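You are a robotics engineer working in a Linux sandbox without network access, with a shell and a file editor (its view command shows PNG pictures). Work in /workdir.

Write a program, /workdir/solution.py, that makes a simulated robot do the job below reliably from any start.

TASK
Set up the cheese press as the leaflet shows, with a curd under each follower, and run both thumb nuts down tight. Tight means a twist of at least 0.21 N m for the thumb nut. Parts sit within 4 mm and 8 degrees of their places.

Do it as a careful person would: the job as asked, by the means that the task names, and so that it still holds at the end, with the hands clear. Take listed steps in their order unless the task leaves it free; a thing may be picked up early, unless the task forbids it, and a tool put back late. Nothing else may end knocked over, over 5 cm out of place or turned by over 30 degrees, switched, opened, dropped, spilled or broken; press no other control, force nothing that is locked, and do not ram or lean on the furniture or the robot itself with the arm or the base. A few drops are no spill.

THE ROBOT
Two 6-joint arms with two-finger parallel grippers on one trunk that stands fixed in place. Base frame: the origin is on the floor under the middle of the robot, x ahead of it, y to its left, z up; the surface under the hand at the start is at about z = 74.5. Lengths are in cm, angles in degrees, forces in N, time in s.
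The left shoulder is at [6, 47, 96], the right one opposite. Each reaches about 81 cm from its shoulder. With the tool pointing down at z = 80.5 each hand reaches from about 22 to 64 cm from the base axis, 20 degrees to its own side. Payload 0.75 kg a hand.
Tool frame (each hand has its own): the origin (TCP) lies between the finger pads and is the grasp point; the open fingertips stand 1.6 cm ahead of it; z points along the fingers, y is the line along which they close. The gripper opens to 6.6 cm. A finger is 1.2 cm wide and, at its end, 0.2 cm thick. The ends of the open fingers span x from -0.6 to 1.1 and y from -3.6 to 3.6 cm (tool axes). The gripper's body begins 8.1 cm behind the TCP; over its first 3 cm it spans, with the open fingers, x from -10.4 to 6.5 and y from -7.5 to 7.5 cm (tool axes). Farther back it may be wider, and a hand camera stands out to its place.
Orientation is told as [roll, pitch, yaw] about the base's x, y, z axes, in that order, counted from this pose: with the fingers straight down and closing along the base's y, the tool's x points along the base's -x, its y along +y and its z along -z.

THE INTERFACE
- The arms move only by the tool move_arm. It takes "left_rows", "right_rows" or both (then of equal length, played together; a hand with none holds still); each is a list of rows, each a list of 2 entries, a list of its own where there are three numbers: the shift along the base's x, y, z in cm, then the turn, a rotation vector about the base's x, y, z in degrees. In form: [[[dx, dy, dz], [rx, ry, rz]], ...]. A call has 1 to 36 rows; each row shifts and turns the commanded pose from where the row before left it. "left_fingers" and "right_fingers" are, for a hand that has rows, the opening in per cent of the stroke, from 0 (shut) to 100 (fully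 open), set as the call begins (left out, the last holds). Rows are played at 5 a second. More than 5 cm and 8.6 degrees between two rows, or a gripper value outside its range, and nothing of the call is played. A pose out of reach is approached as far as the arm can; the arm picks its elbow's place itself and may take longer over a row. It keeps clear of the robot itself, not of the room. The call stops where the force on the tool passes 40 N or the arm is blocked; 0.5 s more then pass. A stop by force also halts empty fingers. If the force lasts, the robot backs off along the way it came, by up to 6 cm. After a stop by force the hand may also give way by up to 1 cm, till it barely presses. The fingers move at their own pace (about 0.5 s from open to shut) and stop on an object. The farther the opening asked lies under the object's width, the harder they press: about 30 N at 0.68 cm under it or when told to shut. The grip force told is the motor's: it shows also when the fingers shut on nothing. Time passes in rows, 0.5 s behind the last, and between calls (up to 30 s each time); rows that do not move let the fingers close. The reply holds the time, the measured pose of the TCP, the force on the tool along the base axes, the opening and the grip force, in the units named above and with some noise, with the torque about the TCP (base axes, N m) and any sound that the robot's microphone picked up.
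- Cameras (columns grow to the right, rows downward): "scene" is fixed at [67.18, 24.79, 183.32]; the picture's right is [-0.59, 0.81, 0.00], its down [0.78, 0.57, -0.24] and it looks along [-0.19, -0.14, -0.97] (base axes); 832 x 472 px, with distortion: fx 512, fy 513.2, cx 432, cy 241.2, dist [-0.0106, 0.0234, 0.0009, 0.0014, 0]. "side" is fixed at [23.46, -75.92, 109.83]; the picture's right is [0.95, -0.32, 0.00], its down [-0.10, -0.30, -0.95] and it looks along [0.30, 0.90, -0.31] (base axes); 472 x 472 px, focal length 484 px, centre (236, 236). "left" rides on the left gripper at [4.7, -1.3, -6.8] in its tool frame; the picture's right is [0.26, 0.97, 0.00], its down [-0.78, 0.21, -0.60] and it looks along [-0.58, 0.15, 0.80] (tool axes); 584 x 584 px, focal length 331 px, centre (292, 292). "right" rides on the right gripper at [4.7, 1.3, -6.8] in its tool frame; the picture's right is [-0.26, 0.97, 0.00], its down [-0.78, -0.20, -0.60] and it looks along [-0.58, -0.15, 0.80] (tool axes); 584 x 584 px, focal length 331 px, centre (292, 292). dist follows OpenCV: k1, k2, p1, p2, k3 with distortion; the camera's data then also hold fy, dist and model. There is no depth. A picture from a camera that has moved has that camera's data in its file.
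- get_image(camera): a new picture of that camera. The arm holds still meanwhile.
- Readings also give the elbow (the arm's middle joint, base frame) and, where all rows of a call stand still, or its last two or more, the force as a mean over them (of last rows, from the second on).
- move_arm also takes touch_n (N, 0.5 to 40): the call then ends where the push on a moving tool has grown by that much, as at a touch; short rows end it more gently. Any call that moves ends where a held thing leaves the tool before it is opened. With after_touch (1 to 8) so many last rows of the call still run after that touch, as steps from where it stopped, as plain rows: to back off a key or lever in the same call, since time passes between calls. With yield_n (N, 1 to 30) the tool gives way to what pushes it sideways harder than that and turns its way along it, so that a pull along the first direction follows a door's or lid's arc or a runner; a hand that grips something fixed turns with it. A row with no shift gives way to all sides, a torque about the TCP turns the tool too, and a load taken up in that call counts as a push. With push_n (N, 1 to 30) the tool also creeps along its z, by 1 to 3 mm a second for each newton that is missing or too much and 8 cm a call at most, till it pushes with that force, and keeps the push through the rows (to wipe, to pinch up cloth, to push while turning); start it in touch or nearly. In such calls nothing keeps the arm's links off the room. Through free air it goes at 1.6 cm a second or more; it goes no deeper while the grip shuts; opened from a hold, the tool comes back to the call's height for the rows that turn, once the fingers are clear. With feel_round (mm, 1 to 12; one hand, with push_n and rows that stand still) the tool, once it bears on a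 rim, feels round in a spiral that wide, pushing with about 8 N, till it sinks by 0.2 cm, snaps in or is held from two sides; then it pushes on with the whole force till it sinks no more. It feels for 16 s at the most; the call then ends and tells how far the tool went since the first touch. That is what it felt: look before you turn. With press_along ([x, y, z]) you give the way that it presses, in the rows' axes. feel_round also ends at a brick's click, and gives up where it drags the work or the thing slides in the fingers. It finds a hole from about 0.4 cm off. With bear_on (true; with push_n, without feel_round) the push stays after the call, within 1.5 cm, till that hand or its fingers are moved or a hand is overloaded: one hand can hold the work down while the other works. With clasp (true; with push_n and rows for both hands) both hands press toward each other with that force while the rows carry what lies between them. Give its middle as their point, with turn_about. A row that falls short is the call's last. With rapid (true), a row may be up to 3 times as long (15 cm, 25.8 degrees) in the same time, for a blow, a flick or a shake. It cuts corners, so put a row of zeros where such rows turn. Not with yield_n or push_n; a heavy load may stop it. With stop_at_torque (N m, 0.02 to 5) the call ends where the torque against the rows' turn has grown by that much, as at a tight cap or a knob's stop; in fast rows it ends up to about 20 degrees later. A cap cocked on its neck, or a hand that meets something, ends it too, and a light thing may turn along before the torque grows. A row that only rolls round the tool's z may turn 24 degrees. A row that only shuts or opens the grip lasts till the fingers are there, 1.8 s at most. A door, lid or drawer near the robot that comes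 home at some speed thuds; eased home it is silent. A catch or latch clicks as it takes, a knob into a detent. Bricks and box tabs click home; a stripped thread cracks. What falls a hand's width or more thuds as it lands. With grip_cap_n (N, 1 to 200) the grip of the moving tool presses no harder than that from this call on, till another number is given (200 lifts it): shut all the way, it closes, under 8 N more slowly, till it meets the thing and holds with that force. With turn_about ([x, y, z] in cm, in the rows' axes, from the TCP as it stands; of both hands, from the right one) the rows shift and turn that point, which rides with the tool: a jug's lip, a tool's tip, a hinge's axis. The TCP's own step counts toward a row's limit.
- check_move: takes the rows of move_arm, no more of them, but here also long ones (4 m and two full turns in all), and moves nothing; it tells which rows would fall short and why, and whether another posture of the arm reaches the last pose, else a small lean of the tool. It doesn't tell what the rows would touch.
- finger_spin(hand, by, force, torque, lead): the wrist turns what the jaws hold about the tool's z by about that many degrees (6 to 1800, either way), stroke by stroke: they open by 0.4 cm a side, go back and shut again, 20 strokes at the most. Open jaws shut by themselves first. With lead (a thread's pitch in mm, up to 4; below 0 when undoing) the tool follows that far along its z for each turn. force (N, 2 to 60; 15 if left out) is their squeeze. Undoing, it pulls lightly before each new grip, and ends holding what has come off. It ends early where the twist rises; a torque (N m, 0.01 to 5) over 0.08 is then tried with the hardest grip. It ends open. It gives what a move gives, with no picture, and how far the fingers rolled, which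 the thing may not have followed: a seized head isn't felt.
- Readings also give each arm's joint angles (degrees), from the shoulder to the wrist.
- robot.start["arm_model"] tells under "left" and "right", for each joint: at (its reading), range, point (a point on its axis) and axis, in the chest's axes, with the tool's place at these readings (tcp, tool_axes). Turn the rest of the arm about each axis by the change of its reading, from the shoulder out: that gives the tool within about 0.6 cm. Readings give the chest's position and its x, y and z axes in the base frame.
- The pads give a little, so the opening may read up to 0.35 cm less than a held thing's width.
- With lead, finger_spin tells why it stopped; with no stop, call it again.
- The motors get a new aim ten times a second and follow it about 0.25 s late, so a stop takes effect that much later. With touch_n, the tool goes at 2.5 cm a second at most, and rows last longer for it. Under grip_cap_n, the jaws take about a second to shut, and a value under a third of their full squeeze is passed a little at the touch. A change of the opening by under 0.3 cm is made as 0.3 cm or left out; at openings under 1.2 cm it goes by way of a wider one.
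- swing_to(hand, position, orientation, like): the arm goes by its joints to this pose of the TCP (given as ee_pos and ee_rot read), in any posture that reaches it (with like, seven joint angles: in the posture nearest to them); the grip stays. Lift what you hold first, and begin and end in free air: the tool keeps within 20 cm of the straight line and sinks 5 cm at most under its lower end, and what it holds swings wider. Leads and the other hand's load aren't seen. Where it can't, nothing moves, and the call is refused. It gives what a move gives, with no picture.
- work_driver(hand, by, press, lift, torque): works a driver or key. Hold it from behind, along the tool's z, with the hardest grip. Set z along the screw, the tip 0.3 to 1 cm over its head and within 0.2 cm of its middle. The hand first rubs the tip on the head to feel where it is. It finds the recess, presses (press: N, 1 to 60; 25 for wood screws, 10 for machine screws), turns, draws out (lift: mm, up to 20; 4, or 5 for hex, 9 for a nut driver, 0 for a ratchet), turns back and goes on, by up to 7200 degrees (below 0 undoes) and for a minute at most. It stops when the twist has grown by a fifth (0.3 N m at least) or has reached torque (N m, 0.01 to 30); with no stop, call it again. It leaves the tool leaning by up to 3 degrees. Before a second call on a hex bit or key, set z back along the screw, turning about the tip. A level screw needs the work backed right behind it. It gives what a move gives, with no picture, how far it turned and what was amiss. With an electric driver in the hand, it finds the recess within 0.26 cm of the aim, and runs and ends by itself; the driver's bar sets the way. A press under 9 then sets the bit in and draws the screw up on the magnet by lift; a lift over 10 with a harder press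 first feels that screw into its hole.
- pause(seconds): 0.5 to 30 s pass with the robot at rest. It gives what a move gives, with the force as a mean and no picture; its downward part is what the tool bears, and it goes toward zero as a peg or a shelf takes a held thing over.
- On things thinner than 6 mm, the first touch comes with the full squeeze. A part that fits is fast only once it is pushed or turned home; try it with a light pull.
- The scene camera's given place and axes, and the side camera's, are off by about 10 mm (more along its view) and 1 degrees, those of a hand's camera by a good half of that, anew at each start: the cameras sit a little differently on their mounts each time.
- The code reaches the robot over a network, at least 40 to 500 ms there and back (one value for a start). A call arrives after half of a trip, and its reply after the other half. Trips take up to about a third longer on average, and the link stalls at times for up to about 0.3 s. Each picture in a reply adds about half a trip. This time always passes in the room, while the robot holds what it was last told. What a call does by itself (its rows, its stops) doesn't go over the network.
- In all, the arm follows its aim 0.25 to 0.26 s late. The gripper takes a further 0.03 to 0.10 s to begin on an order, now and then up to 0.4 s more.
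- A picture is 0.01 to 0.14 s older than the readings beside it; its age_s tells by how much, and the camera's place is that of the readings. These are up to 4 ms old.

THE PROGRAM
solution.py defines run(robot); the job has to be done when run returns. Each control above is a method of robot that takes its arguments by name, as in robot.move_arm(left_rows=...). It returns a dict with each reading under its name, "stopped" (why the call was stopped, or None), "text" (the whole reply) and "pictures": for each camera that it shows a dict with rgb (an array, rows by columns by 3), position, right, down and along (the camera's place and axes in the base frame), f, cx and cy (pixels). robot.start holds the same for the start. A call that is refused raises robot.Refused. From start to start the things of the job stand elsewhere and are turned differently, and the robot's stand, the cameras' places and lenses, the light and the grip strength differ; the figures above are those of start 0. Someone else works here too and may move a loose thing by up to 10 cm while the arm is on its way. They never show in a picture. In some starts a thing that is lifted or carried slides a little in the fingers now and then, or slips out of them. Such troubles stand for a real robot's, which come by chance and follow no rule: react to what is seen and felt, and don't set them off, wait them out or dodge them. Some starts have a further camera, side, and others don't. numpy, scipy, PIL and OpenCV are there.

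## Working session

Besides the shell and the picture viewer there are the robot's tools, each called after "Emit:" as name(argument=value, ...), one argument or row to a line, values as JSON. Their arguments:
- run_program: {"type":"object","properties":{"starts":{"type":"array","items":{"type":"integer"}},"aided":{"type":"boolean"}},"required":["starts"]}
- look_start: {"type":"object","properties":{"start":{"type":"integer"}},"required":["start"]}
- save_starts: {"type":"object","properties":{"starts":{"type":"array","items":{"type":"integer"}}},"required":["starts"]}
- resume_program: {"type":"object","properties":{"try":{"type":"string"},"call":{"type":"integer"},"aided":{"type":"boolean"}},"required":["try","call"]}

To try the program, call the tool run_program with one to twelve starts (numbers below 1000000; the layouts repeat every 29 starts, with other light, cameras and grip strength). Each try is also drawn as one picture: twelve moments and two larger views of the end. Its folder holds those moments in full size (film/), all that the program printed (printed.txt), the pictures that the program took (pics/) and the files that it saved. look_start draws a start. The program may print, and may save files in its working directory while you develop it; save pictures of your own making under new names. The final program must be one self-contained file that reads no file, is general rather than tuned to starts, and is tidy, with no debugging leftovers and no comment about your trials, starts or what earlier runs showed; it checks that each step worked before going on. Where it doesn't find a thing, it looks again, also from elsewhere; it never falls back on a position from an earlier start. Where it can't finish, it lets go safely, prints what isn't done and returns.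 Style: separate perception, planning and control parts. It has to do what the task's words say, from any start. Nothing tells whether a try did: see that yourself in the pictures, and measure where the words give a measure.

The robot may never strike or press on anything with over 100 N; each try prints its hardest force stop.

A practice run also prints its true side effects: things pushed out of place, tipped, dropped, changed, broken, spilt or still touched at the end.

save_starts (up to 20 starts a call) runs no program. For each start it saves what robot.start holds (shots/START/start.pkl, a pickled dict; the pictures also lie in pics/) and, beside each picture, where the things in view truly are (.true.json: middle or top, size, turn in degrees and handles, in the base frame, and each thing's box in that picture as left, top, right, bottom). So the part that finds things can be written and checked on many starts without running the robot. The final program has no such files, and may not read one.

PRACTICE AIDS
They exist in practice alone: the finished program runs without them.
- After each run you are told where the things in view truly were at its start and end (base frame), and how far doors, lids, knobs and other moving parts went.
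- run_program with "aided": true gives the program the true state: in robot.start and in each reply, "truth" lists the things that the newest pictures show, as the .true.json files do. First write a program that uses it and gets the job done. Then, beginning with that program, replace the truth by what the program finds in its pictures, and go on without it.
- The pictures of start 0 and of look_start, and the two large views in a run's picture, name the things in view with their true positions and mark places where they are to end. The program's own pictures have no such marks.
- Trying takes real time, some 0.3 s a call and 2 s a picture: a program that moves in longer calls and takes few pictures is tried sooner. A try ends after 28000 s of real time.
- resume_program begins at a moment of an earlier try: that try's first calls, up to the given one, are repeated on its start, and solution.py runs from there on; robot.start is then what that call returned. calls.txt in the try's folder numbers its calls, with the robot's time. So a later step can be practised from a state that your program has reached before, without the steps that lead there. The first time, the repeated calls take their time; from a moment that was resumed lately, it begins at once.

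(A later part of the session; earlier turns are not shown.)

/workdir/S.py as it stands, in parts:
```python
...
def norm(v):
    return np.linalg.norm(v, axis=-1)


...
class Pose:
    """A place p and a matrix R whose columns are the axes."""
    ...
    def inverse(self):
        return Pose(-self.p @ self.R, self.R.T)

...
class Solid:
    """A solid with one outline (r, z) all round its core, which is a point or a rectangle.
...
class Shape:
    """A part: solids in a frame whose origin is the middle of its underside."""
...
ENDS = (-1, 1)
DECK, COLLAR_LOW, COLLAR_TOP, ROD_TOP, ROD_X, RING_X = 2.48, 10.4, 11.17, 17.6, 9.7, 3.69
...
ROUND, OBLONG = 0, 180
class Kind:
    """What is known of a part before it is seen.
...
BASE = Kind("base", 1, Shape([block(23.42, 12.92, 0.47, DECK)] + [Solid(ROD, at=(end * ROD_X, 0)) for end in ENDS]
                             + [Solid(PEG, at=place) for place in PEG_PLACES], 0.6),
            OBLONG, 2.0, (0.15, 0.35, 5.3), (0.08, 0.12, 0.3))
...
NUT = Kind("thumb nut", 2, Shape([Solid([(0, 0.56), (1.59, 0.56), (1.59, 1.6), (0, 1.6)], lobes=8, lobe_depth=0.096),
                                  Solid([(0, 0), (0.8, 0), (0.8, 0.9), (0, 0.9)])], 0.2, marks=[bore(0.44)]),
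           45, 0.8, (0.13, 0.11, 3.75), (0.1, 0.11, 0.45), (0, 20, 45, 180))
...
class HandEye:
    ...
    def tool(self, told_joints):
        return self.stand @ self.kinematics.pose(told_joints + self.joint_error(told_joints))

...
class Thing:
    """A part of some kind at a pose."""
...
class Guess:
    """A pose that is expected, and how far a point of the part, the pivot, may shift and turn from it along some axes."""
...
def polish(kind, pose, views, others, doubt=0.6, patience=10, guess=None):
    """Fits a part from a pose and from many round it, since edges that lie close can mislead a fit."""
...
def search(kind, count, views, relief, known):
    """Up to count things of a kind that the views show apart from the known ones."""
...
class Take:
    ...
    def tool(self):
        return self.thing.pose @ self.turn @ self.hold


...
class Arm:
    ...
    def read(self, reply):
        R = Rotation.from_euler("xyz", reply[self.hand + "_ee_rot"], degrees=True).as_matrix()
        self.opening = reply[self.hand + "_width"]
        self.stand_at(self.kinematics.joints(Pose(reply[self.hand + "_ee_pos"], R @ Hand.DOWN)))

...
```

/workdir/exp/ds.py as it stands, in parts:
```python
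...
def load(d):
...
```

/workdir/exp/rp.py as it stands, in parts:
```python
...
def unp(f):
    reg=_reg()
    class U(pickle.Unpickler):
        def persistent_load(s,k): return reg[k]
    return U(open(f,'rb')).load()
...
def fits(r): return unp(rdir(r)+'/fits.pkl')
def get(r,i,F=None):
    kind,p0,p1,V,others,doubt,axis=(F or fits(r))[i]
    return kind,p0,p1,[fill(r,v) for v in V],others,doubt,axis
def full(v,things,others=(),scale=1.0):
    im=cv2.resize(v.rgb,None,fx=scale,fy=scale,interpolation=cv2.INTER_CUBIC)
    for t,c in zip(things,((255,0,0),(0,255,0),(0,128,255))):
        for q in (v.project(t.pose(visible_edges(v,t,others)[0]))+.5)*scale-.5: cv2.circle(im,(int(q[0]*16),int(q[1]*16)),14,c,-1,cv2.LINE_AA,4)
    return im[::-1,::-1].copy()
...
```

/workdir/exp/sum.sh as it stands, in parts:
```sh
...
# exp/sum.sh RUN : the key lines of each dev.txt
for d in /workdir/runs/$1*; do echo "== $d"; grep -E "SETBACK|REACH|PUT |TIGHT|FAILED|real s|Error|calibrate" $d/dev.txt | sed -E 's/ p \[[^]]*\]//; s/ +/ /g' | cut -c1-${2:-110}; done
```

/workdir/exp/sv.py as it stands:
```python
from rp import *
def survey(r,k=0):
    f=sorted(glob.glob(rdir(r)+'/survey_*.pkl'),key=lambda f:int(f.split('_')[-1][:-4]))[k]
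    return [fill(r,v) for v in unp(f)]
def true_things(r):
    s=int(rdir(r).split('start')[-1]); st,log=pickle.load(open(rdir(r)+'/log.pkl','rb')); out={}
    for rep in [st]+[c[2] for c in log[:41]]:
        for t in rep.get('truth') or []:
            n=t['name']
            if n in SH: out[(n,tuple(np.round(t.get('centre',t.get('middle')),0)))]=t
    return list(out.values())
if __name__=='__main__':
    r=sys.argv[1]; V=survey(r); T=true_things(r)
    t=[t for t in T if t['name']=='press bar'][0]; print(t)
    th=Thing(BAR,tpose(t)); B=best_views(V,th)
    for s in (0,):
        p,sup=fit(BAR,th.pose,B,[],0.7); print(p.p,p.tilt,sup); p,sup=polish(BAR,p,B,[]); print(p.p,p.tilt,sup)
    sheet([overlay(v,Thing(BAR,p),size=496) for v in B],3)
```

View /workdir/v/a.png

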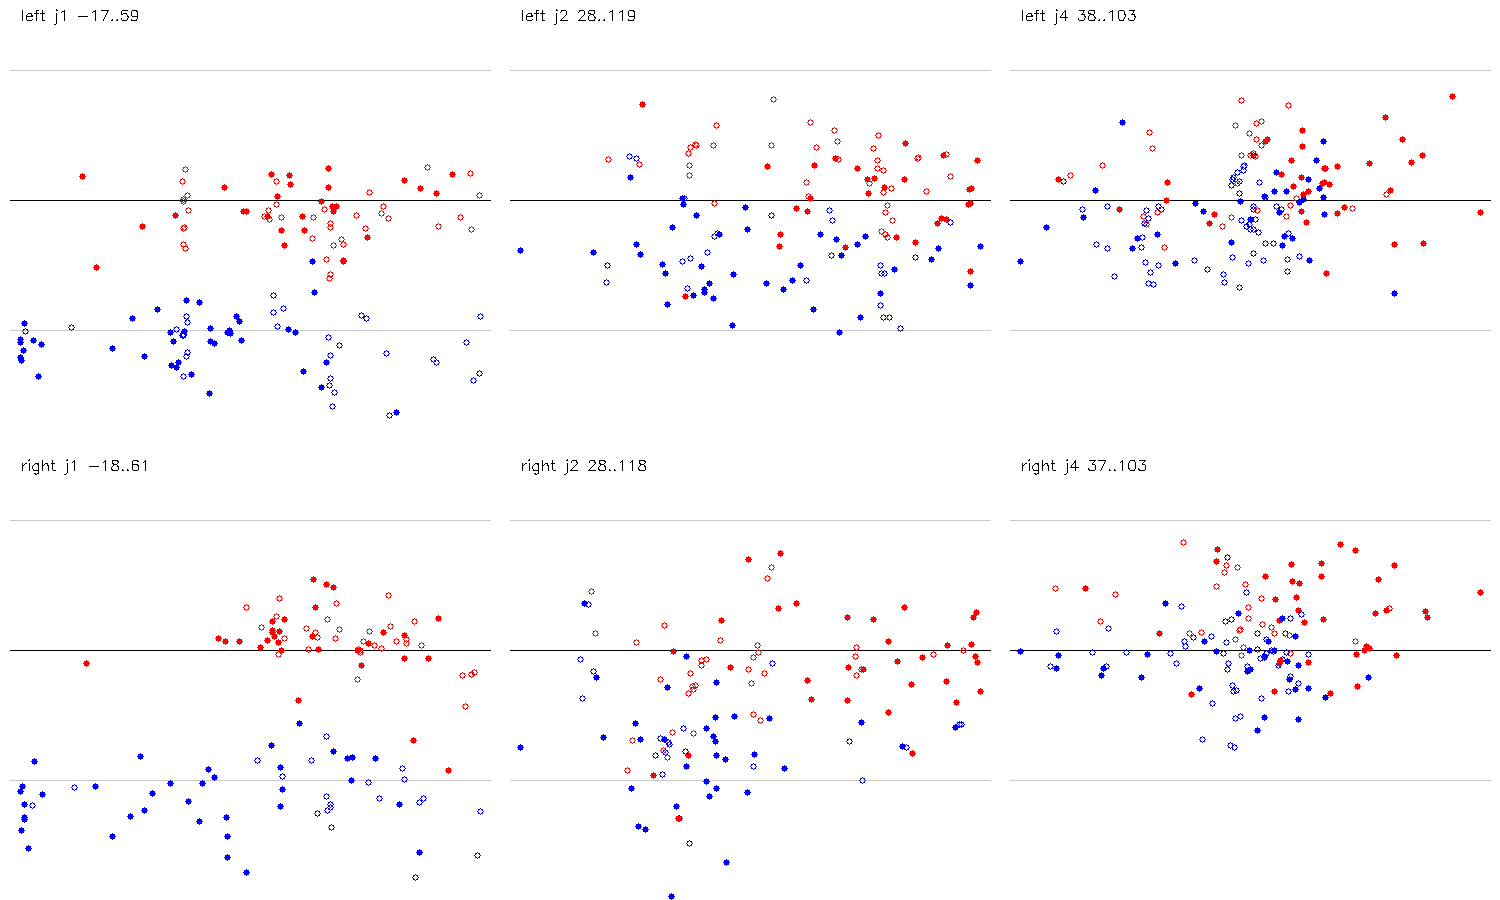

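```bash
cd /workdir; export OMP_NUM_THREADS=1; cat > exp/d8.py <<'E'
from rp import *
SEQ=[]
for d in sorted(glob.glob('runs/%s*'%sys.argv[1])):
  P=unp(d+'/plays.pkl')
  for H in ('left','right'):
    s=[]
    for hand,free,loaded,before,path,aim,after,call in P:
        if not free or hand!=H: continue
        way=path[-1]-([before]+path)[max(0,len(path)-4)]
        way=np.where(way*(path[-1]-before)>0,way,0)
        s.append((way,before,after,aim,len(path)))
    SEQ.append(s)
def run(j,su,sd,a,b,u0,d0):
    E=[]
    for s in SEQ:
        u,d=u0,d0
        for way,before,q,aim,n in s:
            g=np.sin(np.radians(q[1]+11.2))+.5*np.sin(np.radians(q[1]+q[2]))+0.25*np.sin(np.radians(q[1]+q[2]+q[4]))
            lag=(aim-q)[j]
            if abs(way[j])>.01 and (q-before)[j]*np.sign(way[j])>.1:
                if way[j]>0: e=lag-u-su*g; u+=a*e; d+=b*e
                else: e=lag-d-sd*g; d+=a*e; u+=b*e
                if n<10: E.append(e)
    return np.sqrt(np.mean(np.square(E)))
for j,su,sd,u0,d0 in ((0,0,0,.17,-.12),(1,0,0,.9,-.9),(1,-.55,-1.8,.25,-.7),(2,0,0,0,-.6),(3,0,0,.2,-.15),(4,0,0,.1,-.15),(5,0,0,.2,-.1)):
    print(j,su,sd,' '.join('%.1f/%.1f:%.3f'%(a,b,run(j,su,sd,a,b,u0,d0)) for a,b in ((.1,.05),(.3,.1),(.3,.3),(.5,.3),(.5,.5),(.7,.5),(.7,.7),(.9,.7))))
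E
python exp/d8.py 027
```

```text
0 0 0 0.1/0.1:0.138 0.3/0.1:0.137 0.3/0.3:0.146 0.5/0.3:0.140 0.5/0.5:0.151 0.7/0.5:0.145 0.7/0.7:0.157 0.9/0.7:0.153
1 0 0 0.1/0.1:0.597 0.3/0.1:0.528 0.3/0.3:0.564 0.5/0.3:0.516 0.5/0.5:0.555 0.7/0.5:0.519 0.7/0.7:0.551 0.9/0.7:0.527
1 -0.55 -1.8 0.1/0.1:0.293 0.3/0.1:0.292 0.3/0.3:0.294 0.5/0.3:0.299 0.5/0.5:0.301 0.7/0.5:0.309 0.7/0.7:0.311 0.9/0.7:0.323
2 0 0 0.1/0.1:0.348 0.3/0.1:0.333 0.3/0.3:0.324 0.5/0.3:0.334 0.5/0.5:0.328 0.7/0.5:0.345 0.7/0.7:0.343 0.9/0.7:0.364
3 0 0 0.1/0.1:0.182 0.3/0.1:0.179 0.3/0.3:0.185 0.5/0.3:0.178 0.5/0.5:0.190 0.7/0.5:0.183 0.7/0.7:0.199 0.9/0.7:0.192
4 0 0 0.1/0.1:0.280 0.3/0.1:0.260 0.3/0.3:0.261 0.5/0.3:0.255 0.5/0.5:0.262 0.7/0.5:0.260 0.7/0.7:0.271 0.9/0.7:0.274
5 0 0 0.1/0.1:0.210 0.3/0.1:0.213 0.3/0.3:0.212 0.5/0.3:0.218 0.5/0.5:0.219 0.7/0.5:0.227 0.7/0.7:0.230 0.9/0.7:0.242
```

```bash
cd /workdir; for s in 1 3 4 6; do echo "=== $s"; awk '/PUT thumb/{p=1} p{print} /PUT off|SETBACK/{p=0}' runs/027_start$s/dev.txt | sed -E 's/ +/ /g; s/turned \[[^]]*\] //' | cut -c1-150; done | head -170; cat exp/rp.py exp/t5.py
```

```text
=== 1
[358 759s] PUT thumb nut lean 0 roll -0 p [-0.1 0. 1.83] to [30.62 -6.58 91.54] cost 0.0
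 fit#113 thumb nut n1 sup 0.36 moved [-0. 0.01 -0.02] tilt 0.5 at [30.87 -6.43 95.83]
 fit#114 base n1 sup 0.65 moved [-0.07 0.04 -0.03] tilt 0.2 at [30.06 3.16 83.17]
 fit#115 thumb nut n1 sup 0.38 moved [ 0. 0. -0.] tilt 0.1 at [30.31 -6.71 93.61]
 fit#116 base n2 sup 0.63 moved [-0.01 0.02 -0.01] tilt 0.2 at [30.05 3.18 83.16]
 settle right: 0 calls, miss 0.04 -> 0.04 off [ 0.02 0.01 -0.08] rot [-0.2 0.2 -0.2]
 play [364 774s] right rows 4 free False at [30.56 -6.55 93.5 ] off [0.01 0.1 0.49] F [-0.2, 1.7, 2.6]
 roll 199.6 open 0.0 -> j6 159.3 twist 0.06 w 2.99 F [-1.0, 0.2, -0.6]
 fit#117 base n1 sup 0.77 moved [ 0.01 -0.06 -0.04] tilt 0.2 at [30.06 3.12 83.12]
 fit#118 thumb nut n1 sup 0.73 moved [-0.01 -0.03 0.03] tilt 2.2 at [30.52 -6.54 92.33]
 PUT off [ 0.07 -0.02 0.07] tilt 2.2
[381 807s] PUT thumb nut lean 30 roll 0 p [0.39 0.05 1.64] to [42. 4. 74.5] RELAY cost 1.8
 play [382 814s] right rows 26 free True at [41.84 3.38 79.04] off [-0.21 -0.23 -0.6 ] F [-1.1, -0.5, 0.7]
 play [383 817s] right rows 7 free False at [42.13 3.63 76.08] off [ 0.07 0.02 -0.01] F [-2.2, -2.2, 0.3]
 play [385 821s] right rows 8 free True at [42.49 0.01 81.58] off [-0.04 -0.14 -0.56] F [7.3, 7.6, -3.7]
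 fit#122 thumb nut n1 sup 0.73 moved [ 0.11 -0.04 -0.02] tilt 0.4 at [42.11 3.96 75.28]
 PUT off [ 0.11 -0.04 -0.02] tilt 0.4
[401 854s] PUT thumb nut lean 1 roll -0 p [ 0.02 -0.03 2.04] to [29.55 12.79 91.49] cost 0.0
 play [402 859s] left rows 15 free True at [29.54 12.71 97.66] off [-0.01 -0.05 0.68] F [5.3, -6.1, 2.4]
 fit#126 thumb nut n1 sup 0.75 moved [ 0.01 0. -0.01] tilt 1.7 at [29.58 12.77 96.39]
 fit#127 base n1 sup 0.70 moved [ 0. -0.02 0.15] tilt 0.1 at [30.06 3.1 83.27]
 fit#128 thumb nut n1 sup 0.78 moved [-0. 0. 0.01] tilt 0.2 at [29.64 12.79 94.09]
 fit#129 base n2 sup 0.67 moved [ 0.01 -0.02 0. ] tilt 0.1 at [30.07 3.08 83.27]
 settle left: 1 calls, miss 0.09 -> 0.04 off [0. 0.04 0.02] rot [-0.1 -0.1 -0.1]
 play [408 869s] left rows 4 free False at [29.61 12.69 93.78] off [ 0.05 -0.08 0.44] F [1.1, -0.6, 6.6]
 roll 196.7 open 0.0 -> j6 159.3 twist 0.03 w 3.01 F [0.5, 0.3, 7.7]
 fit#130 base n1 sup 0.64 moved [ 0.15 0.02 -0.01] tilt 0.1 at [30.22 3.1 83.26]
 fit#131 thumb nut n1 sup 0.59 moved [ 0.26 0.08 -0.01] tilt 2.1 at [29.84 12.81 92.43]
 PUT off [ 0.05 -0.04 -0. ] tilt 2.1
=== 3
[492 1094s] PUT thumb nut lean 0 roll 0 p [0.08 0.02 1.94] to [29.42 -5.07 91.39] cost 0.0
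 fit#145 thumb nut n1 sup 0.47 moved [ 0. 0.01 -0.03] tilt 0.7 at [29.32 -5.36 95.34]
 fit#146 base n1 sup 0.63 moved [-0.03 0.08 0.02] tilt 0.1 at [29.14 4.71 83.06]
 fit#147 thumb nut n1 sup 0.47 moved [ 0. 0. -0.] tilt 0.3 at [29.33 -4.89 93.53]
 fit#148 base n2 sup 0.64 moved [ 0. -0.01 0. ] tilt 0.1 at [29.14 4.7 83.07]
 settle right: 5 calls, miss 0.09 -> 0.03 off [ 0. -0.02 0.03] rot [-0. 0. 0.1]
 play [503 1118s] right rows 4 free False at [29.28 -4.84 93.49] off [-0.06 0.15 0.46] F [-1.1, -1.9, 2.2]
 roll 199.3 open 0.0 -> j6 159.7 twist 0.04 w 2.99 F [-2.6, -6.7, -0.6]
 fit#149 base n1 sup 0.81 moved [ 0.11 -0. -0.03] tilt 0.1 at [29.25 4.7 83.04]
 fit#150 thumb nut n1 sup 0.63 moved [ 0.12 -0.02 0.03] tilt 0.8 at [29.5 -5.01 92.24]
 PUT off [-0.01 0.05 0.07] tilt 0.8
[519 1152s] PUT thumb nut lean 29 roll -0 p [-0.29 -0.12 1.77] to [40. 2. 74.5] RELAY cost 1.6
 play [522 1169s] right rows 7 free False at [40.02 1.59 76.34] off [-0.09 -0.12 -0.11] F [3.3, 3.0, 0.1]
 play [524 1174s] right rows 8 free True at [41.27 -1.86 81.86] off [-0.15 -0.37 -0.59] F [4.7, 4.2, -1.9]
 fit#154 thumb nut n1 sup 0.48 moved [ 0.03 -0.12 -0.07] tilt 0.3 at [40.03 1.88 75.23]
 PUT off [ 0.03 -0.12 -0.07] tilt 0.3
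[543 1214s] PUT thumb nut lean 0 roll -0 p [-0.16 -0.04 1.63] to [28.9 14.39 91.39] cost 0.0
 play [544 1222s] left rows 27 free True at [28.83 14.47 97.05] off [0.09 0.12 0.58] F [3.4, -5.5, 1.5]
 fit#158 thumb nut n1 sup 0.74 moved [-0. 0. 0.] tilt 0.9 at [29.04 14.48 96.23]
 fit#159 base n1 sup 0.71 moved [ 0.02 -0.08 -0.02] tilt 0.2 at [29.27 4.62 83.02]
 fit#160 thumb nut n1 sup 0.75 moved [-0.01 -0. 0.01] tilt 0.7 at [28.92 14.28 93.85]
 fit#161 base n2 sup 0.72 moved [-0. 0.01 0.01] tilt 0.2 at [29.26 4.63 83.03]
 settle left: 1 calls, miss 0.08 -> 0.04 off [ 0.02 0.02 -0.08] rot [-0. -0.1 -0. ]
 play [550 1232s] left rows 4 free False at [28.77 14.3 93.29] off [ 0.04 -0.04 0.63] F [-1.8, 2.3, 7.7]
 fit#162 thumb nut n1 sup 0.74 moved [ 0.01 0.01 -0.02] tilt 1.0 at [28.91 14.3 93.46]
 fit#163 base n2 sup 0.58 moved [ 0.01 -0.01 -0. ] tilt 0.2 at [29.27 4.62 83.02]
 settle left: 1 calls, miss 0.08 -> 0.03 off [ 0.01 -0.03 0.06] rot [-0.1 -0.1 -0.1]
 play [555 1242s] left rows 4 free False at [28.77 14.2 93.69] off [ 0.05 -0.08 1.03] F [-4.4, 7.5, 7.4]
 fit#164 thumb nut n1 sup 0.72 moved [-0.01 -0.01 0.03] tilt 2.8 at [28.84 14.39 93.33]
 fit#165 base n2 sup 0.58 moved [-0. -0. -0.] tilt 0.2 at [29.27 4.62 83.02]
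 settle left: 2 calls, miss 0.13 -> 0.04 off [ 0.04 -0. 0.04] rot [-0. 0.1 0.4]
 play [561 1253s] left rows 4 free False at [28.83 14.18 93.66] off [ 0.09 -0.1 1.02] F [-2.2, 2.8, 9.9]
 fit#166 thumb nut n1 sup 0.65 moved [-0. -0. 0.02] tilt 2.9 at [28.78 14.24 93.6 ]
 fit#167 base n2 sup 0.58 moved [-0. 0. -0.] tilt 0.2 at [29.27 4.62 83.02]
 settle left: 6 calls, miss 0.15 -> 0.04 off [0.03 0.01 0.09] rot [-0.2 -0. 0.3]
 play [571 1271s] left rows 4 free False at [28.78 14.17 93.61] off [ 0.09 -0.13 1.01] F [-1.5, 2.8, 10.8]
 fit#168 thumb nut n1 sup 0.59 moved [ 0.05 0.01 -0.03] tilt 0.6 at [28.96 14.4 93.31]
 fit#169 base n2 sup 0.60 moved [0. 0. 0.] tilt 0.2 at [29.27 4.62 83.02]
 settle left: 2 calls, miss 0.20 -> 0.03 off [ 0.03 0. -0. ] rot [ 0.4 -0.1 0.2]
 play [577 1282s] left rows 4 free False at [28.71 14.18 93.62] off [ 0.07 -0.08 0.98] F [-4.1, 7.6, 7.9]
[577 1282s] SETBACK the thumb nut does not go into its place
[578 1284s] PUT thumb nut lean 7 roll 1 p [-0.29 -0.07 1.59] to [36. 24. 74.5] RELAY cost 0.1
 play [581 1297s] left rows 7 free False at [35.89 24.32 76.26] off [-0.04 0.02 -0.06] F [-1.6, 1.0, -1.9]
 fit#170 thumb nut n1 sup 0.74 moved [ 0.05 0.26 -0.03] tilt 1.2 at [36.05 24.26 75.27]
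 PUT off [ 0.04 0.27 -0.03] tilt 1.2
[640 1430s] PUT thumb nut lean 0 roll 0 p [ 0.01 -0.01 1.98] to [28.65 14.46 91.43] cost 0.0
 fit#178 thumb nut n1 sup 0.81 moved [ 0.01 0.01 -0.01] tilt 0.9 at [28.73 14.53 95.62]
 fit#179 base n1 sup 0.78 moved [ 0.03 -0.03 0.14] tilt 0.0 at [29.14 4.77 83.2 ]
 fit#180 thumb nut n1 sup 0.81 moved [-0. -0. -0.] tilt 0.2 at [28.71 14.49 93.87]
 fit#181 base n2 sup 0.76 moved [0. 0.02 0. ] tilt 0.0 at [29.14 4.78 83.2 ]
 settle left: 1 calls, miss 0.14 -> 0.01 off [-0. -0. -0.01] rot [ 0.1 -0.3 -0.1]
 play [647 1446s] left rows 4 free False at [28.66 14.39 93.68] off [ 0.06 -0.08 0.48] F [-0.4, -0.2, 5.0]
 roll 196.8 open 0.0 -> j6 159.0 twist 0.03 w 3.01 F [-3.0, 2.6, 1.6]
 fit#182 base n1 sup 0.74 moved [ 0.03 0.06 -0.05] tilt 0.1 at [29.18 4.85 83.15]
 fit#183 thumb nut n1 sup 0.78 moved [ 0.14 0.06 -0.03] tilt 2.7 at [28.79 14.52 92.33]
 PUT off [-0.01 -0.1 0.02] tilt 2.7
=== 4
[499 990s] PUT thumb nut lean 0 roll -0 p [0.03 0.01 1.97] to [32.04 -4.72 91.23] cost 0.0
 !call 500 move_arm t 995.3 stopped: None {'stops so far': '2, the hardest at 40 N'}
 fit#147 thumb nut n1 sup 0.49 moved [ 0. -0. -0.01] tilt 0.0 at [32.29 -4.74 95.54]
 fit#148 base n1 sup 0.68 moved [0.02 0.34 0.04] tilt 0.6 at [30.65 5.29 83.01]
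 !call 502 move_arm t 998.4 stopped: None {'stops so far': '2, the hardest at 40 N'}
 fit#149 thumb nut n1 sup 0.49 moved [-0. 0. -0.] tilt 0.1 at [32.05 -4.35 93.38]
 fit#150 base n2 sup 0.57 moved [-0.02 -0. 0.01] tilt 0.6 at [30.63 5.29 83.02]
 !call 504 move_arm t 1001.5 stopped: None {'stops so far': '2, the hardest at 40 N'}
 !call 505 move_arm t 1002.9 stopped: None {'stops so far': '2, the hardest at 40 N'}
 !call 506 move_arm t 1004.3 stopped: None {'stops so far': '2, the hardest at 40 N'}
 settle right: 2 calls, miss 0.12 -> 0.02 off [-0. -0.01 -0.05] rot [-0. 0. 0.1]
 !call 507 move_arm t 1006.2 stopped: None {'stops so far': '2, the hardest at 40 N'}
 play [507 1006s] right rows 4 free False at [31.93 -4.32 93.51] off [0. 0.09 0.6 ] F [-1.6, -3.4, 0.3]
 !call 508 move_arm t 1008.8 stopped: None {'stops so far': '2, the hardest at 40 N'}
 roll 207.1 open 0.0 -> j6 159.1 twist 0.02 w 3.08 F [-0.8, -0.6, 2.5]
 !call 509 move_arm t 1009.8 stopped: None {'stops so far': '2, the hardest at 40 N'}
 !call 510 move_arm t 1012.6 stopped: None {'stops so far': '2, the hardest at 40 N'}
 !call 511 move_arm t 1013.5 stopped: None {'stops so far': '2, the hardest at 40 N'}
 fit#151 base n1 sup 0.78 moved [-0.05 -0.09 0. ] tilt 0.5 at [30.58 5.2 83.02]
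 fit#152 thumb nut n1 sup 0.76 moved [-0.05 0.04 0.05] tilt 0.8 at [31.91 -4.36 92.13]
 PUT off [ 0.13 -0.04 0.04] tilt 0.8
[523 1036s] PUT thumb nut lean 15 roll -0 p [-0.16 -0.01 1.89] to [42. 4. 74.5] RELAY cost 2.8
 !call 524 move_arm t 1044.2 stopped: None {'stops so far': '2, the hardest at 40 N'}
 !call 525 move_arm t 1047.0 stopped: None {'stops so far': '2, the hardest at 40 N'}
 play [525 1047s] right rows 8 free False at [42.28 3.93 76.75] off [0.27 0.1 0.37] F [-7.8, -10.1, 0.3]
 !call 526 move_arm t 1047.9 stopped: None {'stops so far': '2, the hardest at 40 N'}
 !call 527 move_arm t 1051.0 stopped: None {'stops so far': '2, the hardest at 40 N'}
 !call 528 move_arm t 1052.0 stopped: None {'stops so far': '2, the hardest at 40 N'}
 fit#156 thumb nut n1 sup 0.70 moved [ 0.32 0.51 -0.24] tilt 2.4 at [42.32 4.51 75.06]
 PUT off [ 0.3 0.48 -0.24] tilt 2.4
[542 1081s] PUT thumb nut lean 2 roll -2 p [-0.06 -0.03 2.07] to [29.22 14.73 91.45] cost 0.0
 !call 543 move_arm t 1085.7 stopped: None {'stops so far': '2, the hardest at 40 N'}
 play [543 1086s] left rows 16 free True at [29.16 14.8 97.5 ] off [-0.01 0.12 0.53] F [4.0, -4.2, 1.1]
 fit#160 thumb nut n1 sup 0.83 moved [ 0. -0. -0.] tilt 1.0 at [29.21 14.81 96.24]
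 fit#161 base n1 sup 0.70 moved [ 0.01 -0.19 -0.01] tilt 0.5 at [30.6 5.01 83.01]
 !call 545 move_arm t 1088.4 stopped: None {'stops so far': '2, the hardest at 40 N'}
 fit#162 thumb nut n1 sup 0.82 moved [ 0. 0. -0.] tilt 0.5 at [29.09 14.49 93.73]
 fit#163 base n2 sup 0.73 moved [ 0.01 0. -0.03] tilt 0.4 at [30.61 5.01 82.98]
 !call 547 move_arm t 1090.6 stopped: None {'stops so far': '2, the hardest at 40 N'}
 !call 548 move_arm t 1092.0 stopped: None {'stops so far': '2, the hardest at 40 N'}
 settle left: 1 calls, miss 0.08 -> 0.03 off [-0.02 0.02 -0.02] rot [0. 0.4 0.1]
 !call 549 move_arm t 1094.0 stopped: None {'stops so far': '2, the hardest at 40 N'}
 play [549 1094s] left rows 4 free False at [29.15 14.55 93.61] off [ 0.07 -0.01 0.49] F [-3.7, 3.5, 4.8]
 !call 550 move_arm t 1096.7 stopped: None {'stops so far': '2, the hardest at 40 N'}
 roll 228.7 open 0.0 -> j6 158.7 twist 0.09 w 3.00 F [-4.2, 6.3, 1.7]
 !call 551 move_arm t 1098.0 stopped: None {'stops so far': '2, the hardest at 40 N'}
 !call 552 move_arm t 1100.8 stopped: None {'stops so far': '2, the hardest at 40 N'}
 !call 553 move_arm t 1101.7 stopped: None {'stops so far': '2, the hardest at 40 N'}
 fit#164 base n1 sup 0.74 moved [-0. -0.04 0.01] tilt 0.4 at [30.61 4.98 82.99]
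 fit#165 thumb nut n1 sup 0.74 moved [-0.01 -0.04 -0.02] tilt 2.8 at [29.14 14.54 92.18]
 PUT off [-0. 0.03 -0.02] tilt 2.8
=== 6
[545 1142s] PUT thumb nut lean 0 roll 0 p [-0. -0. 1.95] to [31.18 -9.76 91.6 ] cost 0.0
 fit#151 thumb nut n1 sup 0.45 moved [-0. 0.01 -0.01] tilt 0.1 at [31.11 -9.8 95.71]
 fit#152 base n1 sup 0.67 moved [-0.01 -0.05 -0.01] tilt 0.0 at [30.38 -0.14 83.25]
 fit#153 thumb nut n1 sup 0.44 moved [-0. 0. -0.01] tilt 0.8 at [31.08 -9.52 93.95]
 fit#154 base n2 sup 0.64 moved [-0.01 -0. -0.01] tilt 0.1 at [30.37 -0.14 83.25]
 settle right: 5 calls, miss 0.13 -> 0.05 off [ 0. 0.04 -0.06] rot [-0. -0. 0.1]
 play [556 1165s] right rows 4 free False at [31.22 -9.84 93.67] off [ 0.06 -0.02 0.46] F [-1.5, -2.0, 1.6]
 roll 208.3 open 0.0 -> j6 158.9 twist 0.06 w 3.10 F [1.9, 0.5, 1.6]
 fit#155 base n1 sup 0.72 moved [ 0.04 0.02 -0.03] tilt 0.1 at [30.41 -0.12 83.22]
 fit#156 thumb nut n1 sup 0.79 moved [0. 0.03 0.05] tilt 2.5 at [31.19 -9.78 92.43]
 PUT off [ 0.05 -0.01 0.08] tilt 2.5
[576 1204s] PUT thumb nut lean 30 roll 0 p [0.46 0.04 1.85] to [42. 8. 74.5] RELAY cost 2.4
 play [579 1222s] right rows 8 free False at [42.07 7.81 76.58] off [0.03 0.27 0.33] F [-3.6, -4.1, 0.7]
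 fit#160 thumb nut n1 sup 0.72 moved [0.06 0.48 0.02] tilt 0.4 at [42.06 8.47 75.32]
 PUT off [0.06 0.47 0.02] tilt 0.4
[597 1260s] PUT thumb nut lean 1 roll 1 p [0.07 0.07 2.09] to [29.6 9.53 91.58] cost 0.0
 fit#164 thumb nut n1 sup 0.49 moved [-0.08 -0.01 -0.09] tilt 0.1 at [29.29 9.6 95.99]
 fit#165 base n1 sup 0.71 moved [-0.02 -0.01 -0.01] tilt 0.1 at [30.39 -0.13 83.21]
 fit#166 thumb nut n1 sup 0.71 moved [ 0.05 0.01 -0.2 ] tilt 4.2 at [29.66 9.57 93.86]
 fit#167 base n2 sup 0.71 moved [0.01 0.01 0. ] tilt 0.0 at [30.4 -0.13 83.21]
 settle left: 6 calls, miss 0.08 -> 0.12 off [-0.04 0.1 0.13] rot [ 0.1 -0.4 -0.3]
 play [609 1286s] left rows 4 free False at [29.6 9.53 94.08] off [ 0.08 -0.13 0.48] F [-1.8, 4.7, 3.1]
 roll 219.2 open 0.0 -> j6 158.6 twist 0.12 w 3.02 F [0.8, 0.0, 5.0]
 fit#168 base n1 sup 0.78 moved [ 0.01 -0.02 0. ] tilt 0.0 at [30.4 -0.14 83.22]
 fit#169 thumb nut n1 sup 0.74 moved [ 0.15 -0.02 0.19] tilt 0.7 at [29.61 9.52 92.55]
 PUT off [-0. 0.01 0.18] tilt 0.7
from ds import *
import S,glob
def _reg():
    reg={k:v for k,v in vars(S).items() if isinstance(v,(Kind,type)) and not k.startswith('_')}
    reg.update({k+'.shape':v.shape for k,v in reg.items() if isinstance(v,Kind)}); reg['SPY']=reg['REFUSED']=None
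    return reg
def unp(f):
    reg=_reg()
    class U(pickle.Unpickler):
        def persistent_load(s,k): return reg[k]
    return U(open(f,'rb')).load()
def rdir(r): return glob.glob('/workdir/runs/%s*'%r)[0] if not r.startswith('/') else r
_order={}
def fill(r,v):
    if v.rgb is None:
        d=rdir(r)
        if d not in _order:
            log=pickle.load(open(d+'/log.pkl','rb'))[1]; idx=[i+1 for i,c in enumerate(log) if c[0]=='get_image']
            files=[f for f in sorted(glob.glob(d+'/pics/*.png'),key=lambda f:int(f.split('/')[-1].split('_')[0])) if not f.split('/')[-1].startswith('000')]
            _order[d]=dict(zip(idx,files[-len(idx):]))
        v.rgb=cv2.imread(_order[d][v.index])[...,::-1].copy()
    return v
def fits(r): return unp(rdir(r)+'/fits.pkl')
def get(r,i,F=None):
    kind,p0,p1,V,others,doubt,axis=(F or fits(r))[i]
    return kind,p0,p1,[fill(r,v) for v in V],others,doubt,axis
def full(v,things,others=(),scale=1.0):
    im=cv2.resize(v.rgb,None,fx=scale,fy=scale,interpolation=cv2.INTER_CUBIC)
    for t,c in zip(things,((255,0,0),(0,255,0),(0,128,255))):
        for q in (v.project(t.pose(visible_edges(v,t,others)[0]))+.5)*scale-.5: cv2.circle(im,(int(q[0]*16),int(q[1]*16)),14,c,-1,cv2.LINE_AA,4)
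    return im[::-1,::-1].copy()
if __name__=='__main__':
    r=sys.argv[1]; F=fits(r); ims=[]
    for a in sys.argv[2:]:
        kind,p0,p1,V,others,doubt,axis=get(r,int(a.strip('f')),F); v=V[-1]
        if a.endswith('f') or kind.shape.radius>8: im=full(v,[Thing(kind,p1),Thing(kind,p0)],others,.85)
        else:
            pts=[v.project(p(visible_edges(v,Thing(kind,p),others)[0])) for p in (p1,p0)]
            im=crop(v,p1(kind.shape.middle),kind.shape.radius*1.5,496,np.vstack(pts),[(255,0,0)]*len(pts[0])+[(0,255,0)]*len(pts[1]))
        cv2.putText(im,'%s %s'%(a,kind.name),(5,20),0,.6,(255,255,0),2); ims.append(im)
    sheet(ims,3)
from sv import *
TIP=Kind('tip',2,Shape([Solid([(0,-4.2),(0.38,-4.2),(0.38,-0.1),(0.29,0),(0,0)])],.08),ROUND)
TIP.shape.middle=0*Z
for d in sorted(glob.glob('/workdir/runs/027*')):
    F=fits(d); st,log=pickle.load(open(d+'/log.pkl','rb'))
    for i,(kind,p0,p1,V,others,doubt,_) in enumerate(F):
        if kind is BASE and len(V)==2 and F[i-1][0] in (BAR,SPRING,NUT):
            V=get(d,i,F)[3]; line='%s %3d %-9s'%(d[-6:],i,F[i-1][0].name)
            # the load as it was in each view
            load=F[i-1]; hold=load[2].inverse()@V[-1].tool
            for e in ENDS:
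                c=p1([e*ROD_X,0,ROD_TOP])
                if load[0] is not BAR and norm(c-V[-1].tool.p)>8: continue
                rest=[o for o in others if o.kind is not load[0] or norm(o.middle-load[2](load[0].shape.middle))>.5]
                for W in (V[:1],V):
                    O=rest+[Thing(load[0],W[-1].tool@hold.inverse())]
                    n=[len(visible_edges(v,Thing(TIP,Pose(c)),rest+[Thing(load[0],v.tool@hold.inverse())])[0]) for v in W]
                    if len(W)==2: W=[v for v,k in zip(W,n) if k>10]; O=rest
                    p,s=polish(TIP,Pose(c),W,O,.3,3,Guess(Pose(c),(.15,.15,.15),.1,0*Z))
                    line+=' | %s %s %.2f'%(n,p.p-c,s)
            print(line)
```

```bash
cd /workdir; for s in 1 6; do echo "=== $s"; awk '/TIGHTEN/{p=1} p{print} /TIGHT 0|SETBACK/{p=0}' runs/027_start$s/dev.txt | grep -E "roll |TIGHT|SETB|base|!call" | grep -v "open 4.4" | sed -E 's/ +/ /g; s/ open 0.0//' | cut -c1-135; done | head -120
```

```text
=== 1
[413 877s] TIGHTEN
[415 888s] REACH right thumb nut lean 0 roll 0 p [0. 0. 1.2] cost 0.0 tool tilt 0
 roll 270.0 -> j6 145.5 twist 0.06 w 2.91 F [-0.8, -2.7, -0.1]
 roll 270.0 -> j6 145.9 twist 0.03 w 2.96 F [2.2, 5.7, -0.3]
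 roll 270.0 -> j6 146.0 twist 0.04 w 2.94 F [1.8, 2.7, -0.9]
 roll 270.0 -> j6 145.9 twist 0.02 w 2.90 F [1.4, 3.3, -0.3]
 roll 270.0 -> j6 145.8 twist 0.02 w 3.02 F [3.5, 6.5, -0.1]
 roll 270.0 -> j6 145.5 twist 0.07 w 3.02 F [2.4, 4.6, 0.8]
 roll 270.0 -> j6 145.6 twist 0.03 w 3.02 F [4.1, 7.9, 1.3]
 !call 458 move_arm t 995.5 stopped: stopped in row 6 (right hand): the torque grew by the amount asked; the commanded pose is now the 
 roll 270.0 -> j6 -30.7 twist -0.22 w 3.04 F [-1.2, -1.6, -1.7]
 roll 2.0 -> j6 -30.6 twist 0.36 w 2.99 F [-2.1, -3.8, -1.1]
 fit#142 base n1 sup 0.72 moved [ 0.15 0.01 -0.03] turned [ 0. -0. -0.7] tilt 0.2 at [30.05 2.94 83.23]
 TIGHT 0.32 off [ 0.08 0.05 -0.66]
[468 1009s] TIGHTEN
[469 1015s] REACH left thumb nut lean 0 roll 0 p [0. 0. 1.2] cost 0.1 tool tilt 0
 roll 270.0 -> j6 116.4 twist -0.03 w 2.94 F [-0.8, -0.9, 0.4]
 roll 270.0 -> j6 116.8 twist 0.00 w 2.99 F [3.4, -5.0, 0.3]
 roll 270.0 -> j6 116.6 twist 0.04 w 3.10 F [6.7, -4.8, 3.8]
 roll 270.0 -> j6 116.8 twist -0.01 w 3.10 F [2.6, -4.5, 6.3]
 roll 270.0 -> j6 117.0 twist 0.03 w 3.04 F [0.2, -0.6, 6.2]
 roll 270.0 -> j6 116.8 twist 0.01 w 3.02 F [1.4, -0.6, 6.1]
 roll 270.0 -> j6 116.6 twist 0.01 w 3.02 F [-0.2, -0.6, 3.3]
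 !call 512 move_arm t 1114.3 stopped: stopped in row 7 (left hand): the torque grew by the amount asked; the commanded pose is now the 
 roll 270.0 -> j6 -52.2 twist -0.13 w 3.06 F [-0.6, 1.2, 0.1]
 roll 2.0 -> j6 -52.1 twist 0.31 w 3.01 F [-1.1, 0.0, 0.2]
 roll 0.7 -> j6 -51.3 twist 0.31 w 3.01 F [-0.4, 0.3, -0.1]
 roll 0.7 -> j6 -51.2 twist 0.39 w 3.02 F [0.7, -0.4, -0.1]
 fit#154 base n1 sup 0.44 moved [-0. 0.07 -0.02] turned [ 0. 0. -0.1] tilt 0.2 at [30.54 3.23 83.21]
 TIGHT 0.35 off [-0.09 -0.08 -0.6 ]
[525 1130s] TIGHTEN
[526 1135s] REACH right thumb nut lean 0 roll 0 p [0. 0. 1.2] cost 0.0 tool tilt 0
 !call 536 move_arm t 1154.9 stopped: stopped in row 3 (right hand): the torque grew by the amount asked; the commanded pose is now the
 roll 270.0 -> j6 -131.4 twist -0.08 w 2.90 F [-0.3, 1.7, 0.2]
 roll 2.0 -> j6 -131.6 twist 0.10 w 2.86 F [3.3, 5.7, 2.8]
 roll 2.0 -> j6 -129.8 twist 0.15 w 2.85 F [3.3, 5.6, 3.1]
 roll 1.9 -> j6 -127.6 twist 0.15 w 2.85 F [3.2, 5.4, 1.8]
 roll 1.9 -> j6 -125.9 twist 0.22 w 2.85 F [-2.3, -3.7, -0.2]
 roll 1.4 -> j6 -124.3 twist 0.25 w 2.85 F [3.7, 5.0, 3.2]
 roll 1.2 -> j6 -123.6 twist 0.24 w 2.85 F [-2.3, -2.0, -2.8]
 roll 1.3 -> j6 -122.2 twist 0.26 w 2.85 F [2.8, 5.4, 2.7]
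 roll 1.1 -> j6 -121.4 twist 0.29 w 2.85 F [5.8, 8.8, 6.4]
 roll 0.9 -> j6 -120.6 twist 0.29 w 2.85 F [0.4, 0.8, 0.1]
 roll 0.9 -> j6 -119.4 twist 0.31 w 2.85 F [-2.5, -3.7, 0.2]
 roll 0.7 -> j6 -119.0 twist 0.43 w 2.85 F [0.1, 0.4, -0.4]
 fit#159 base n1 sup 0.65 moved [-0.13 -0.05 -0.07] turned [-0.3 -0.4 -2.3] tilt 0.4 at [30.25 3.08 83.14]
 TIGHT 0.39 off [-0.01 -0.11 -0.7 ]
=== 6
[614 1294s] TIGHTEN
[616 1305s] REACH right thumb nut lean 0 roll 0 p [0. 0. 1.2] cost 0.0 tool tilt 0
 roll 270.0 -> j6 144.1 twist 0.09 w 2.88 F [1.2, 1.4, 0.2]
 roll 270.0 -> j6 143.7 twist 0.03 w 2.88 F [-1.8, -1.2, -0.6]
 roll 270.0 -> j6 144.1 twist 0.06 w 2.84 F [-3.4, -2.8, -0.1]
 roll 270.0 -> j6 144.3 twist 0.08 w 2.88 F [-1.0, 0.4, 0.3]
 roll 270.0 -> j6 143.6 twist 0.06 w 3.02 F [1.2, 2.3, 0.1]
 roll 270.0 -> j6 143.3 twist 0.08 w 2.88 F [2.0, 2.4, 0.3]
 roll 270.0 -> j6 143.4 twist 0.06 w 2.92 F [-3.6, -2.3, -1.1]
 !call 659 move_arm t 1407.5 stopped: stopped in row 6 (right hand): the torque grew by the amount asked; the commanded pose is now the
 roll 270.0 -> j6 -51.3 twist -0.31 w 2.84 F [-1.3, 0.6, 0.4]
 roll 2.0 -> j6 -52.1 twist 0.20 w 2.88 F [2.0, 0.7, 0.4]
 roll 1.6 -> j6 -50.0 twist 0.16 w 2.88 F [2.5, 1.8, 0.4]
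 roll 1.9 -> j6 -48.4 twist 0.18 w 2.84 F [0.9, 0.2, 0.0]
 roll 1.7 -> j6 -46.7 twist 0.22 w 2.84 F [2.2, 3.2, 0.6]
 roll 1.5 -> j6 -45.5 twist 0.23 w 2.84 F [1.0, -0.9, 0.6]
 roll 1.3 -> j6 -44.5 twist 0.33 w 2.84 F [-3.7, -3.8, -1.4]
 roll 0.7 -> j6 -43.7 twist 0.36 w 2.84 F [-1.7, -2.7, -0.3]
 fit#180 base n1 sup 0.52 moved [-0.24 -0.32 -0.01] turned [ 2.3 -5.9 -8.2] tilt 6.3 at [28.87 -1.54 83.2 ]
[676 1428s] SETBACK the thumb nut is not where it was
```

```bash
cd /workdir; export OMP_NUM_THREADS=1; cat exp/sv.py | head -40; cat > exp/t6.py <<'E'
from sv import *
import re
TIP=Kind('tip',2,Shape([Solid([(0,-3),(0.38,-3),(0.38,-0.1),(0.29,0),(0,0)])],.06),ROUND)
TIP.shape.middle=0*Z
for d in sorted(glob.glob('/workdir/runs/027*')):
    F=fits(d); L=open(d+'/dev.txt').read().splitlines()
    for i,(kind,p0,p1,V,others,doubt,_) in enumerate(F):
        if kind is BASE and len(V)==2 and F[i-1][0] in (NUT,):
            k=next(n for n,l in enumerate(L) if 'fit#%d '%i in l); pl=next(l for l in L[k:] if 'rows 4 free False' in l)
            z=float(re.search(r'at \[([^]]*)\]',pl).group(1).split()[2]); ok=any('roll' in l and 'open 0.0' in l for l in L[k:k+12] if 'fit' not in l) and not any('fit#%d '%(i+2) in l and 'base' in l for l in L)
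            V=get(d,i,F)[3]; load=F[i-1]; hold=load[2].inverse()@V[-1].tool
            c=min((p1([e*ROD_X,0,ROD_TOP]) for e in ENDS),key=lambda c:norm(c-V[-1].tool.p))
            rest=[o for o in others if o.kind is not load[0] or norm(o.middle-load[2](load[0].shape.middle))>.5]
            under=z-hold.p[2]
            line='%s %3d %s nut underside %.2f sunk(base) %.2f'%(d[-6:],i,'ok  ' if ok else 'FAIL',under,c[2]-under)
            for W,sh in ((V,(.04,.04,.25)),(V,(.12,.12,.12)),(V[1:],(.04,.04,.25))):
                p,s=polish(TIP,Pose(c),W,rest,.3,3,Guess(Pose(c),sh,.1,0*Z))
                line+=' | %s sunk %.2f s%.2f'%(p.p-c,p.p[2]-under,s)
            print(line)
E
python exp/t6.py
```

```text
from rp import *
def survey(r,k=0):
    f=sorted(glob.glob(rdir(r)+'/survey_*.pkl'),key=lambda f:int(f.split('_')[-1][:-4]))[k]
    return [fill(r,v) for v in unp(f)]
def true_things(r):
    s=int(rdir(r).split('start')[-1]); st,log=pickle.load(open(rdir(r)+'/log.pkl','rb')); out={}
    for rep in [st]+[c[2] for c in log[:41]]:
        for t in rep.get('truth') or []:
            n=t['name']
            if n in SH: out[(n,tuple(np.round(t.get('centre',t.get('middle')),0)))]=t
    return list(out.values())
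if __name__=='__main__':
    r=sys.argv[1]; V=survey(r); T=true_things(r)
    t=[t for t in T if t['name']=='press bar'][0]; print(t)
    th=Thing(BAR,tpose(t)); B=best_views(V,th)
    for s in (0,):
        p,sup=fit(BAR,th.pose,B,[],0.7); print(p.p,p.tilt,sup); p,sup=polish(BAR,p,B,[]); print(p.p,p.tilt,sup)
    sheet([overlay(v,Thing(BAR,p),size=496) for v in B],3)
start1 116 ok   nut underside 91.65 sunk(base) 0.31 | [ 0.01 -0.   -0.03] sunk 0.28 s0.21 | [0.03 0.03 0.02] sunk 0.32 s0.22 | [0. 0. 0.] sunk 0.31 s0.00
start1 129 ok   nut underside 91.73 sunk(base) 0.37 | [-0.    0.01 -0.02] sunk 0.34 s0.33 | [-0.01  0.03  0.  ] sunk 0.37 s0.34 | [-0.    0.   -0.02] sunk 0.35 s0.06
start3 148 ok   nut underside 91.52 sunk(base) 0.34 | [-0. -0. -0.] sunk 0.34 s0.02 | [-0.01 -0.   -0.  ] sunk 0.34 s0.02 | [-0.  0.  0.] sunk 0.34 s0.00
start3 161 FAIL nut underside 91.68 sunk(base) 0.17 | [ 0.   -0.01 -0.05] sunk 0.12 s0.24 | [0.1  0.   0.04] sunk 0.20 s0.41 | [ 0.   -0.01 -0.04] sunk 0.12 s0.04
start3 163 FAIL nut underside 92.06 sunk(base) -0.22 | [ 0.01 -0.    0.2 ] sunk -0.02 s0.40 | [0.09 0.02 0.04] sunk -0.19 s0.41 | [ 0. -0.  0.] sunk -0.22 s0.01
start3 165 FAIL nut underside 92.07 sunk(base) -0.23 | [0.01 0.   0.2 ] sunk -0.03 s0.40 | [0.08 0.02 0.04] sunk -0.19 s0.41 | [0.   0.   0.01] sunk -0.22 s0.01
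start3 167 FAIL nut underside 92.05 sunk(base) -0.21 | [ 0.   -0.01 -0.07] sunk -0.27 s0.31 | [0.08 0.02 0.04] sunk -0.17 s0.41 | [-0.   -0.   -0.08] sunk -0.28 s0.04
start3 169 FAIL nut underside 92.03 sunk(base) -0.18 | [ 0.01 -0.01  0.07] sunk -0.11 s0.32 | [0.07 0.02 0.02] sunk -0.16 s0.44 | [0.   0.   0.06] sunk -0.12 s0.06
start3 181 ok   nut underside 91.69 sunk(base) 0.32 | [-0.   -0.01  0.01] sunk 0.33 s0.26 | [-0.   -0.02  0.  ] sunk 0.32 s0.26 | [ 0.   -0.    0.01] sunk 0.33 s0.02
start4 150 ok   nut underside 91.53 sunk(base) 0.20 | [ 0.01 -0.   -0.04] sunk 0.16 s0.10 | [ 0.02 -0.02 -0.01] sunk 0.19 s0.10 | [-0.   -0.   -0.02] sunk 0.18 s0.01
start4 163 ok   nut underside 91.54 sunk(base) 0.31 | [-0.    0.02  0.03] sunk 0.34 s0.39 | [-0.    0.03  0.01] sunk 0.32 s0.39 | [0.   0.   0.06] sunk 0.37 s0.02
start6 154 ok   nut underside 91.70 sunk(base) 0.34 | [0.   0.   0.04] sunk 0.37 s0.23 | [0.01 0.   0.01] sunk 0.34 s0.23 | [-0. -0. -0.] sunk 0.33 s0.06
start6 167 ok   nut underside 91.70 sunk(base) 0.32 | [ 0.   -0.    0.02] sunk 0.35 s0.21 | [ 0.01 -0.01  0.  ] sunk 0.33 s0.21 | [0.   0.   0.02] sunk 0.35 s0.08
```

```bash
cd /workdir; export OMP_NUM_THREADS=1; cat exp/rq.py; cat > exp/t7.py <<'E'
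from sv import *
ims=[]
for a in sys.argv[1:]:
    r,i=a.split(':'); kind,p0,p1,V,others,doubt,_=get(r,int(i)); v=V[0]
    ims.append(full(v,[Thing(kind,p1)],others,1.3))
cv2.imwrite('v/a.png',np.hstack(ims)[...,::-1])
E
python exp/t7.py 027_start3:159 027_start3:179
```

```text
"""python exp/rq.py RUN:i RUN:if ...  overlays from several runs (f = full picture, z = zoom on the first rod top)"""
from rp import *
ims=[]; C={}
for a in sys.argv[1:]:
    r,i=a.split(':'); F=C.setdefault(r,fits(r))
    kind,p0,p1,V,others,doubt,axis=get(r,int(i.strip('fz')),F); v=V[-1]
    if i.endswith('z'):
        c=min((p1([e*ROD_X,0,ROD_TOP]) for e in ENDS),key=lambda p:norm(p-v.tool.p))
        pts=[v.project(p(visible_edges(v,Thing(kind,p),others)[0])) for p in (p1,)]
        im=crop(v,c,2.5,496,np.vstack(pts),[(255,0,0)]*len(pts[0]))
    elif i.endswith('f') or kind.shape.radius>8: im=full(v,[Thing(kind,p1),Thing(kind,p0)],others,.85)
    else:
        pts=[v.project(p(visible_edges(v,Thing(kind,p),others)[0])) for p in (p1,p0)]
        im=crop(v,p1(kind.shape.middle),kind.shape.radius*1.5,496,np.vstack(pts),[(255,0,0)]*len(pts[0])+[(0,255,0)]*len(pts[1]))
    cv2.putText(im,'%s %s'%(a[-9:],kind.name),(5,20),0,.6,(255,255,0),2); ims.append(im)
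sheet(ims,3)
```

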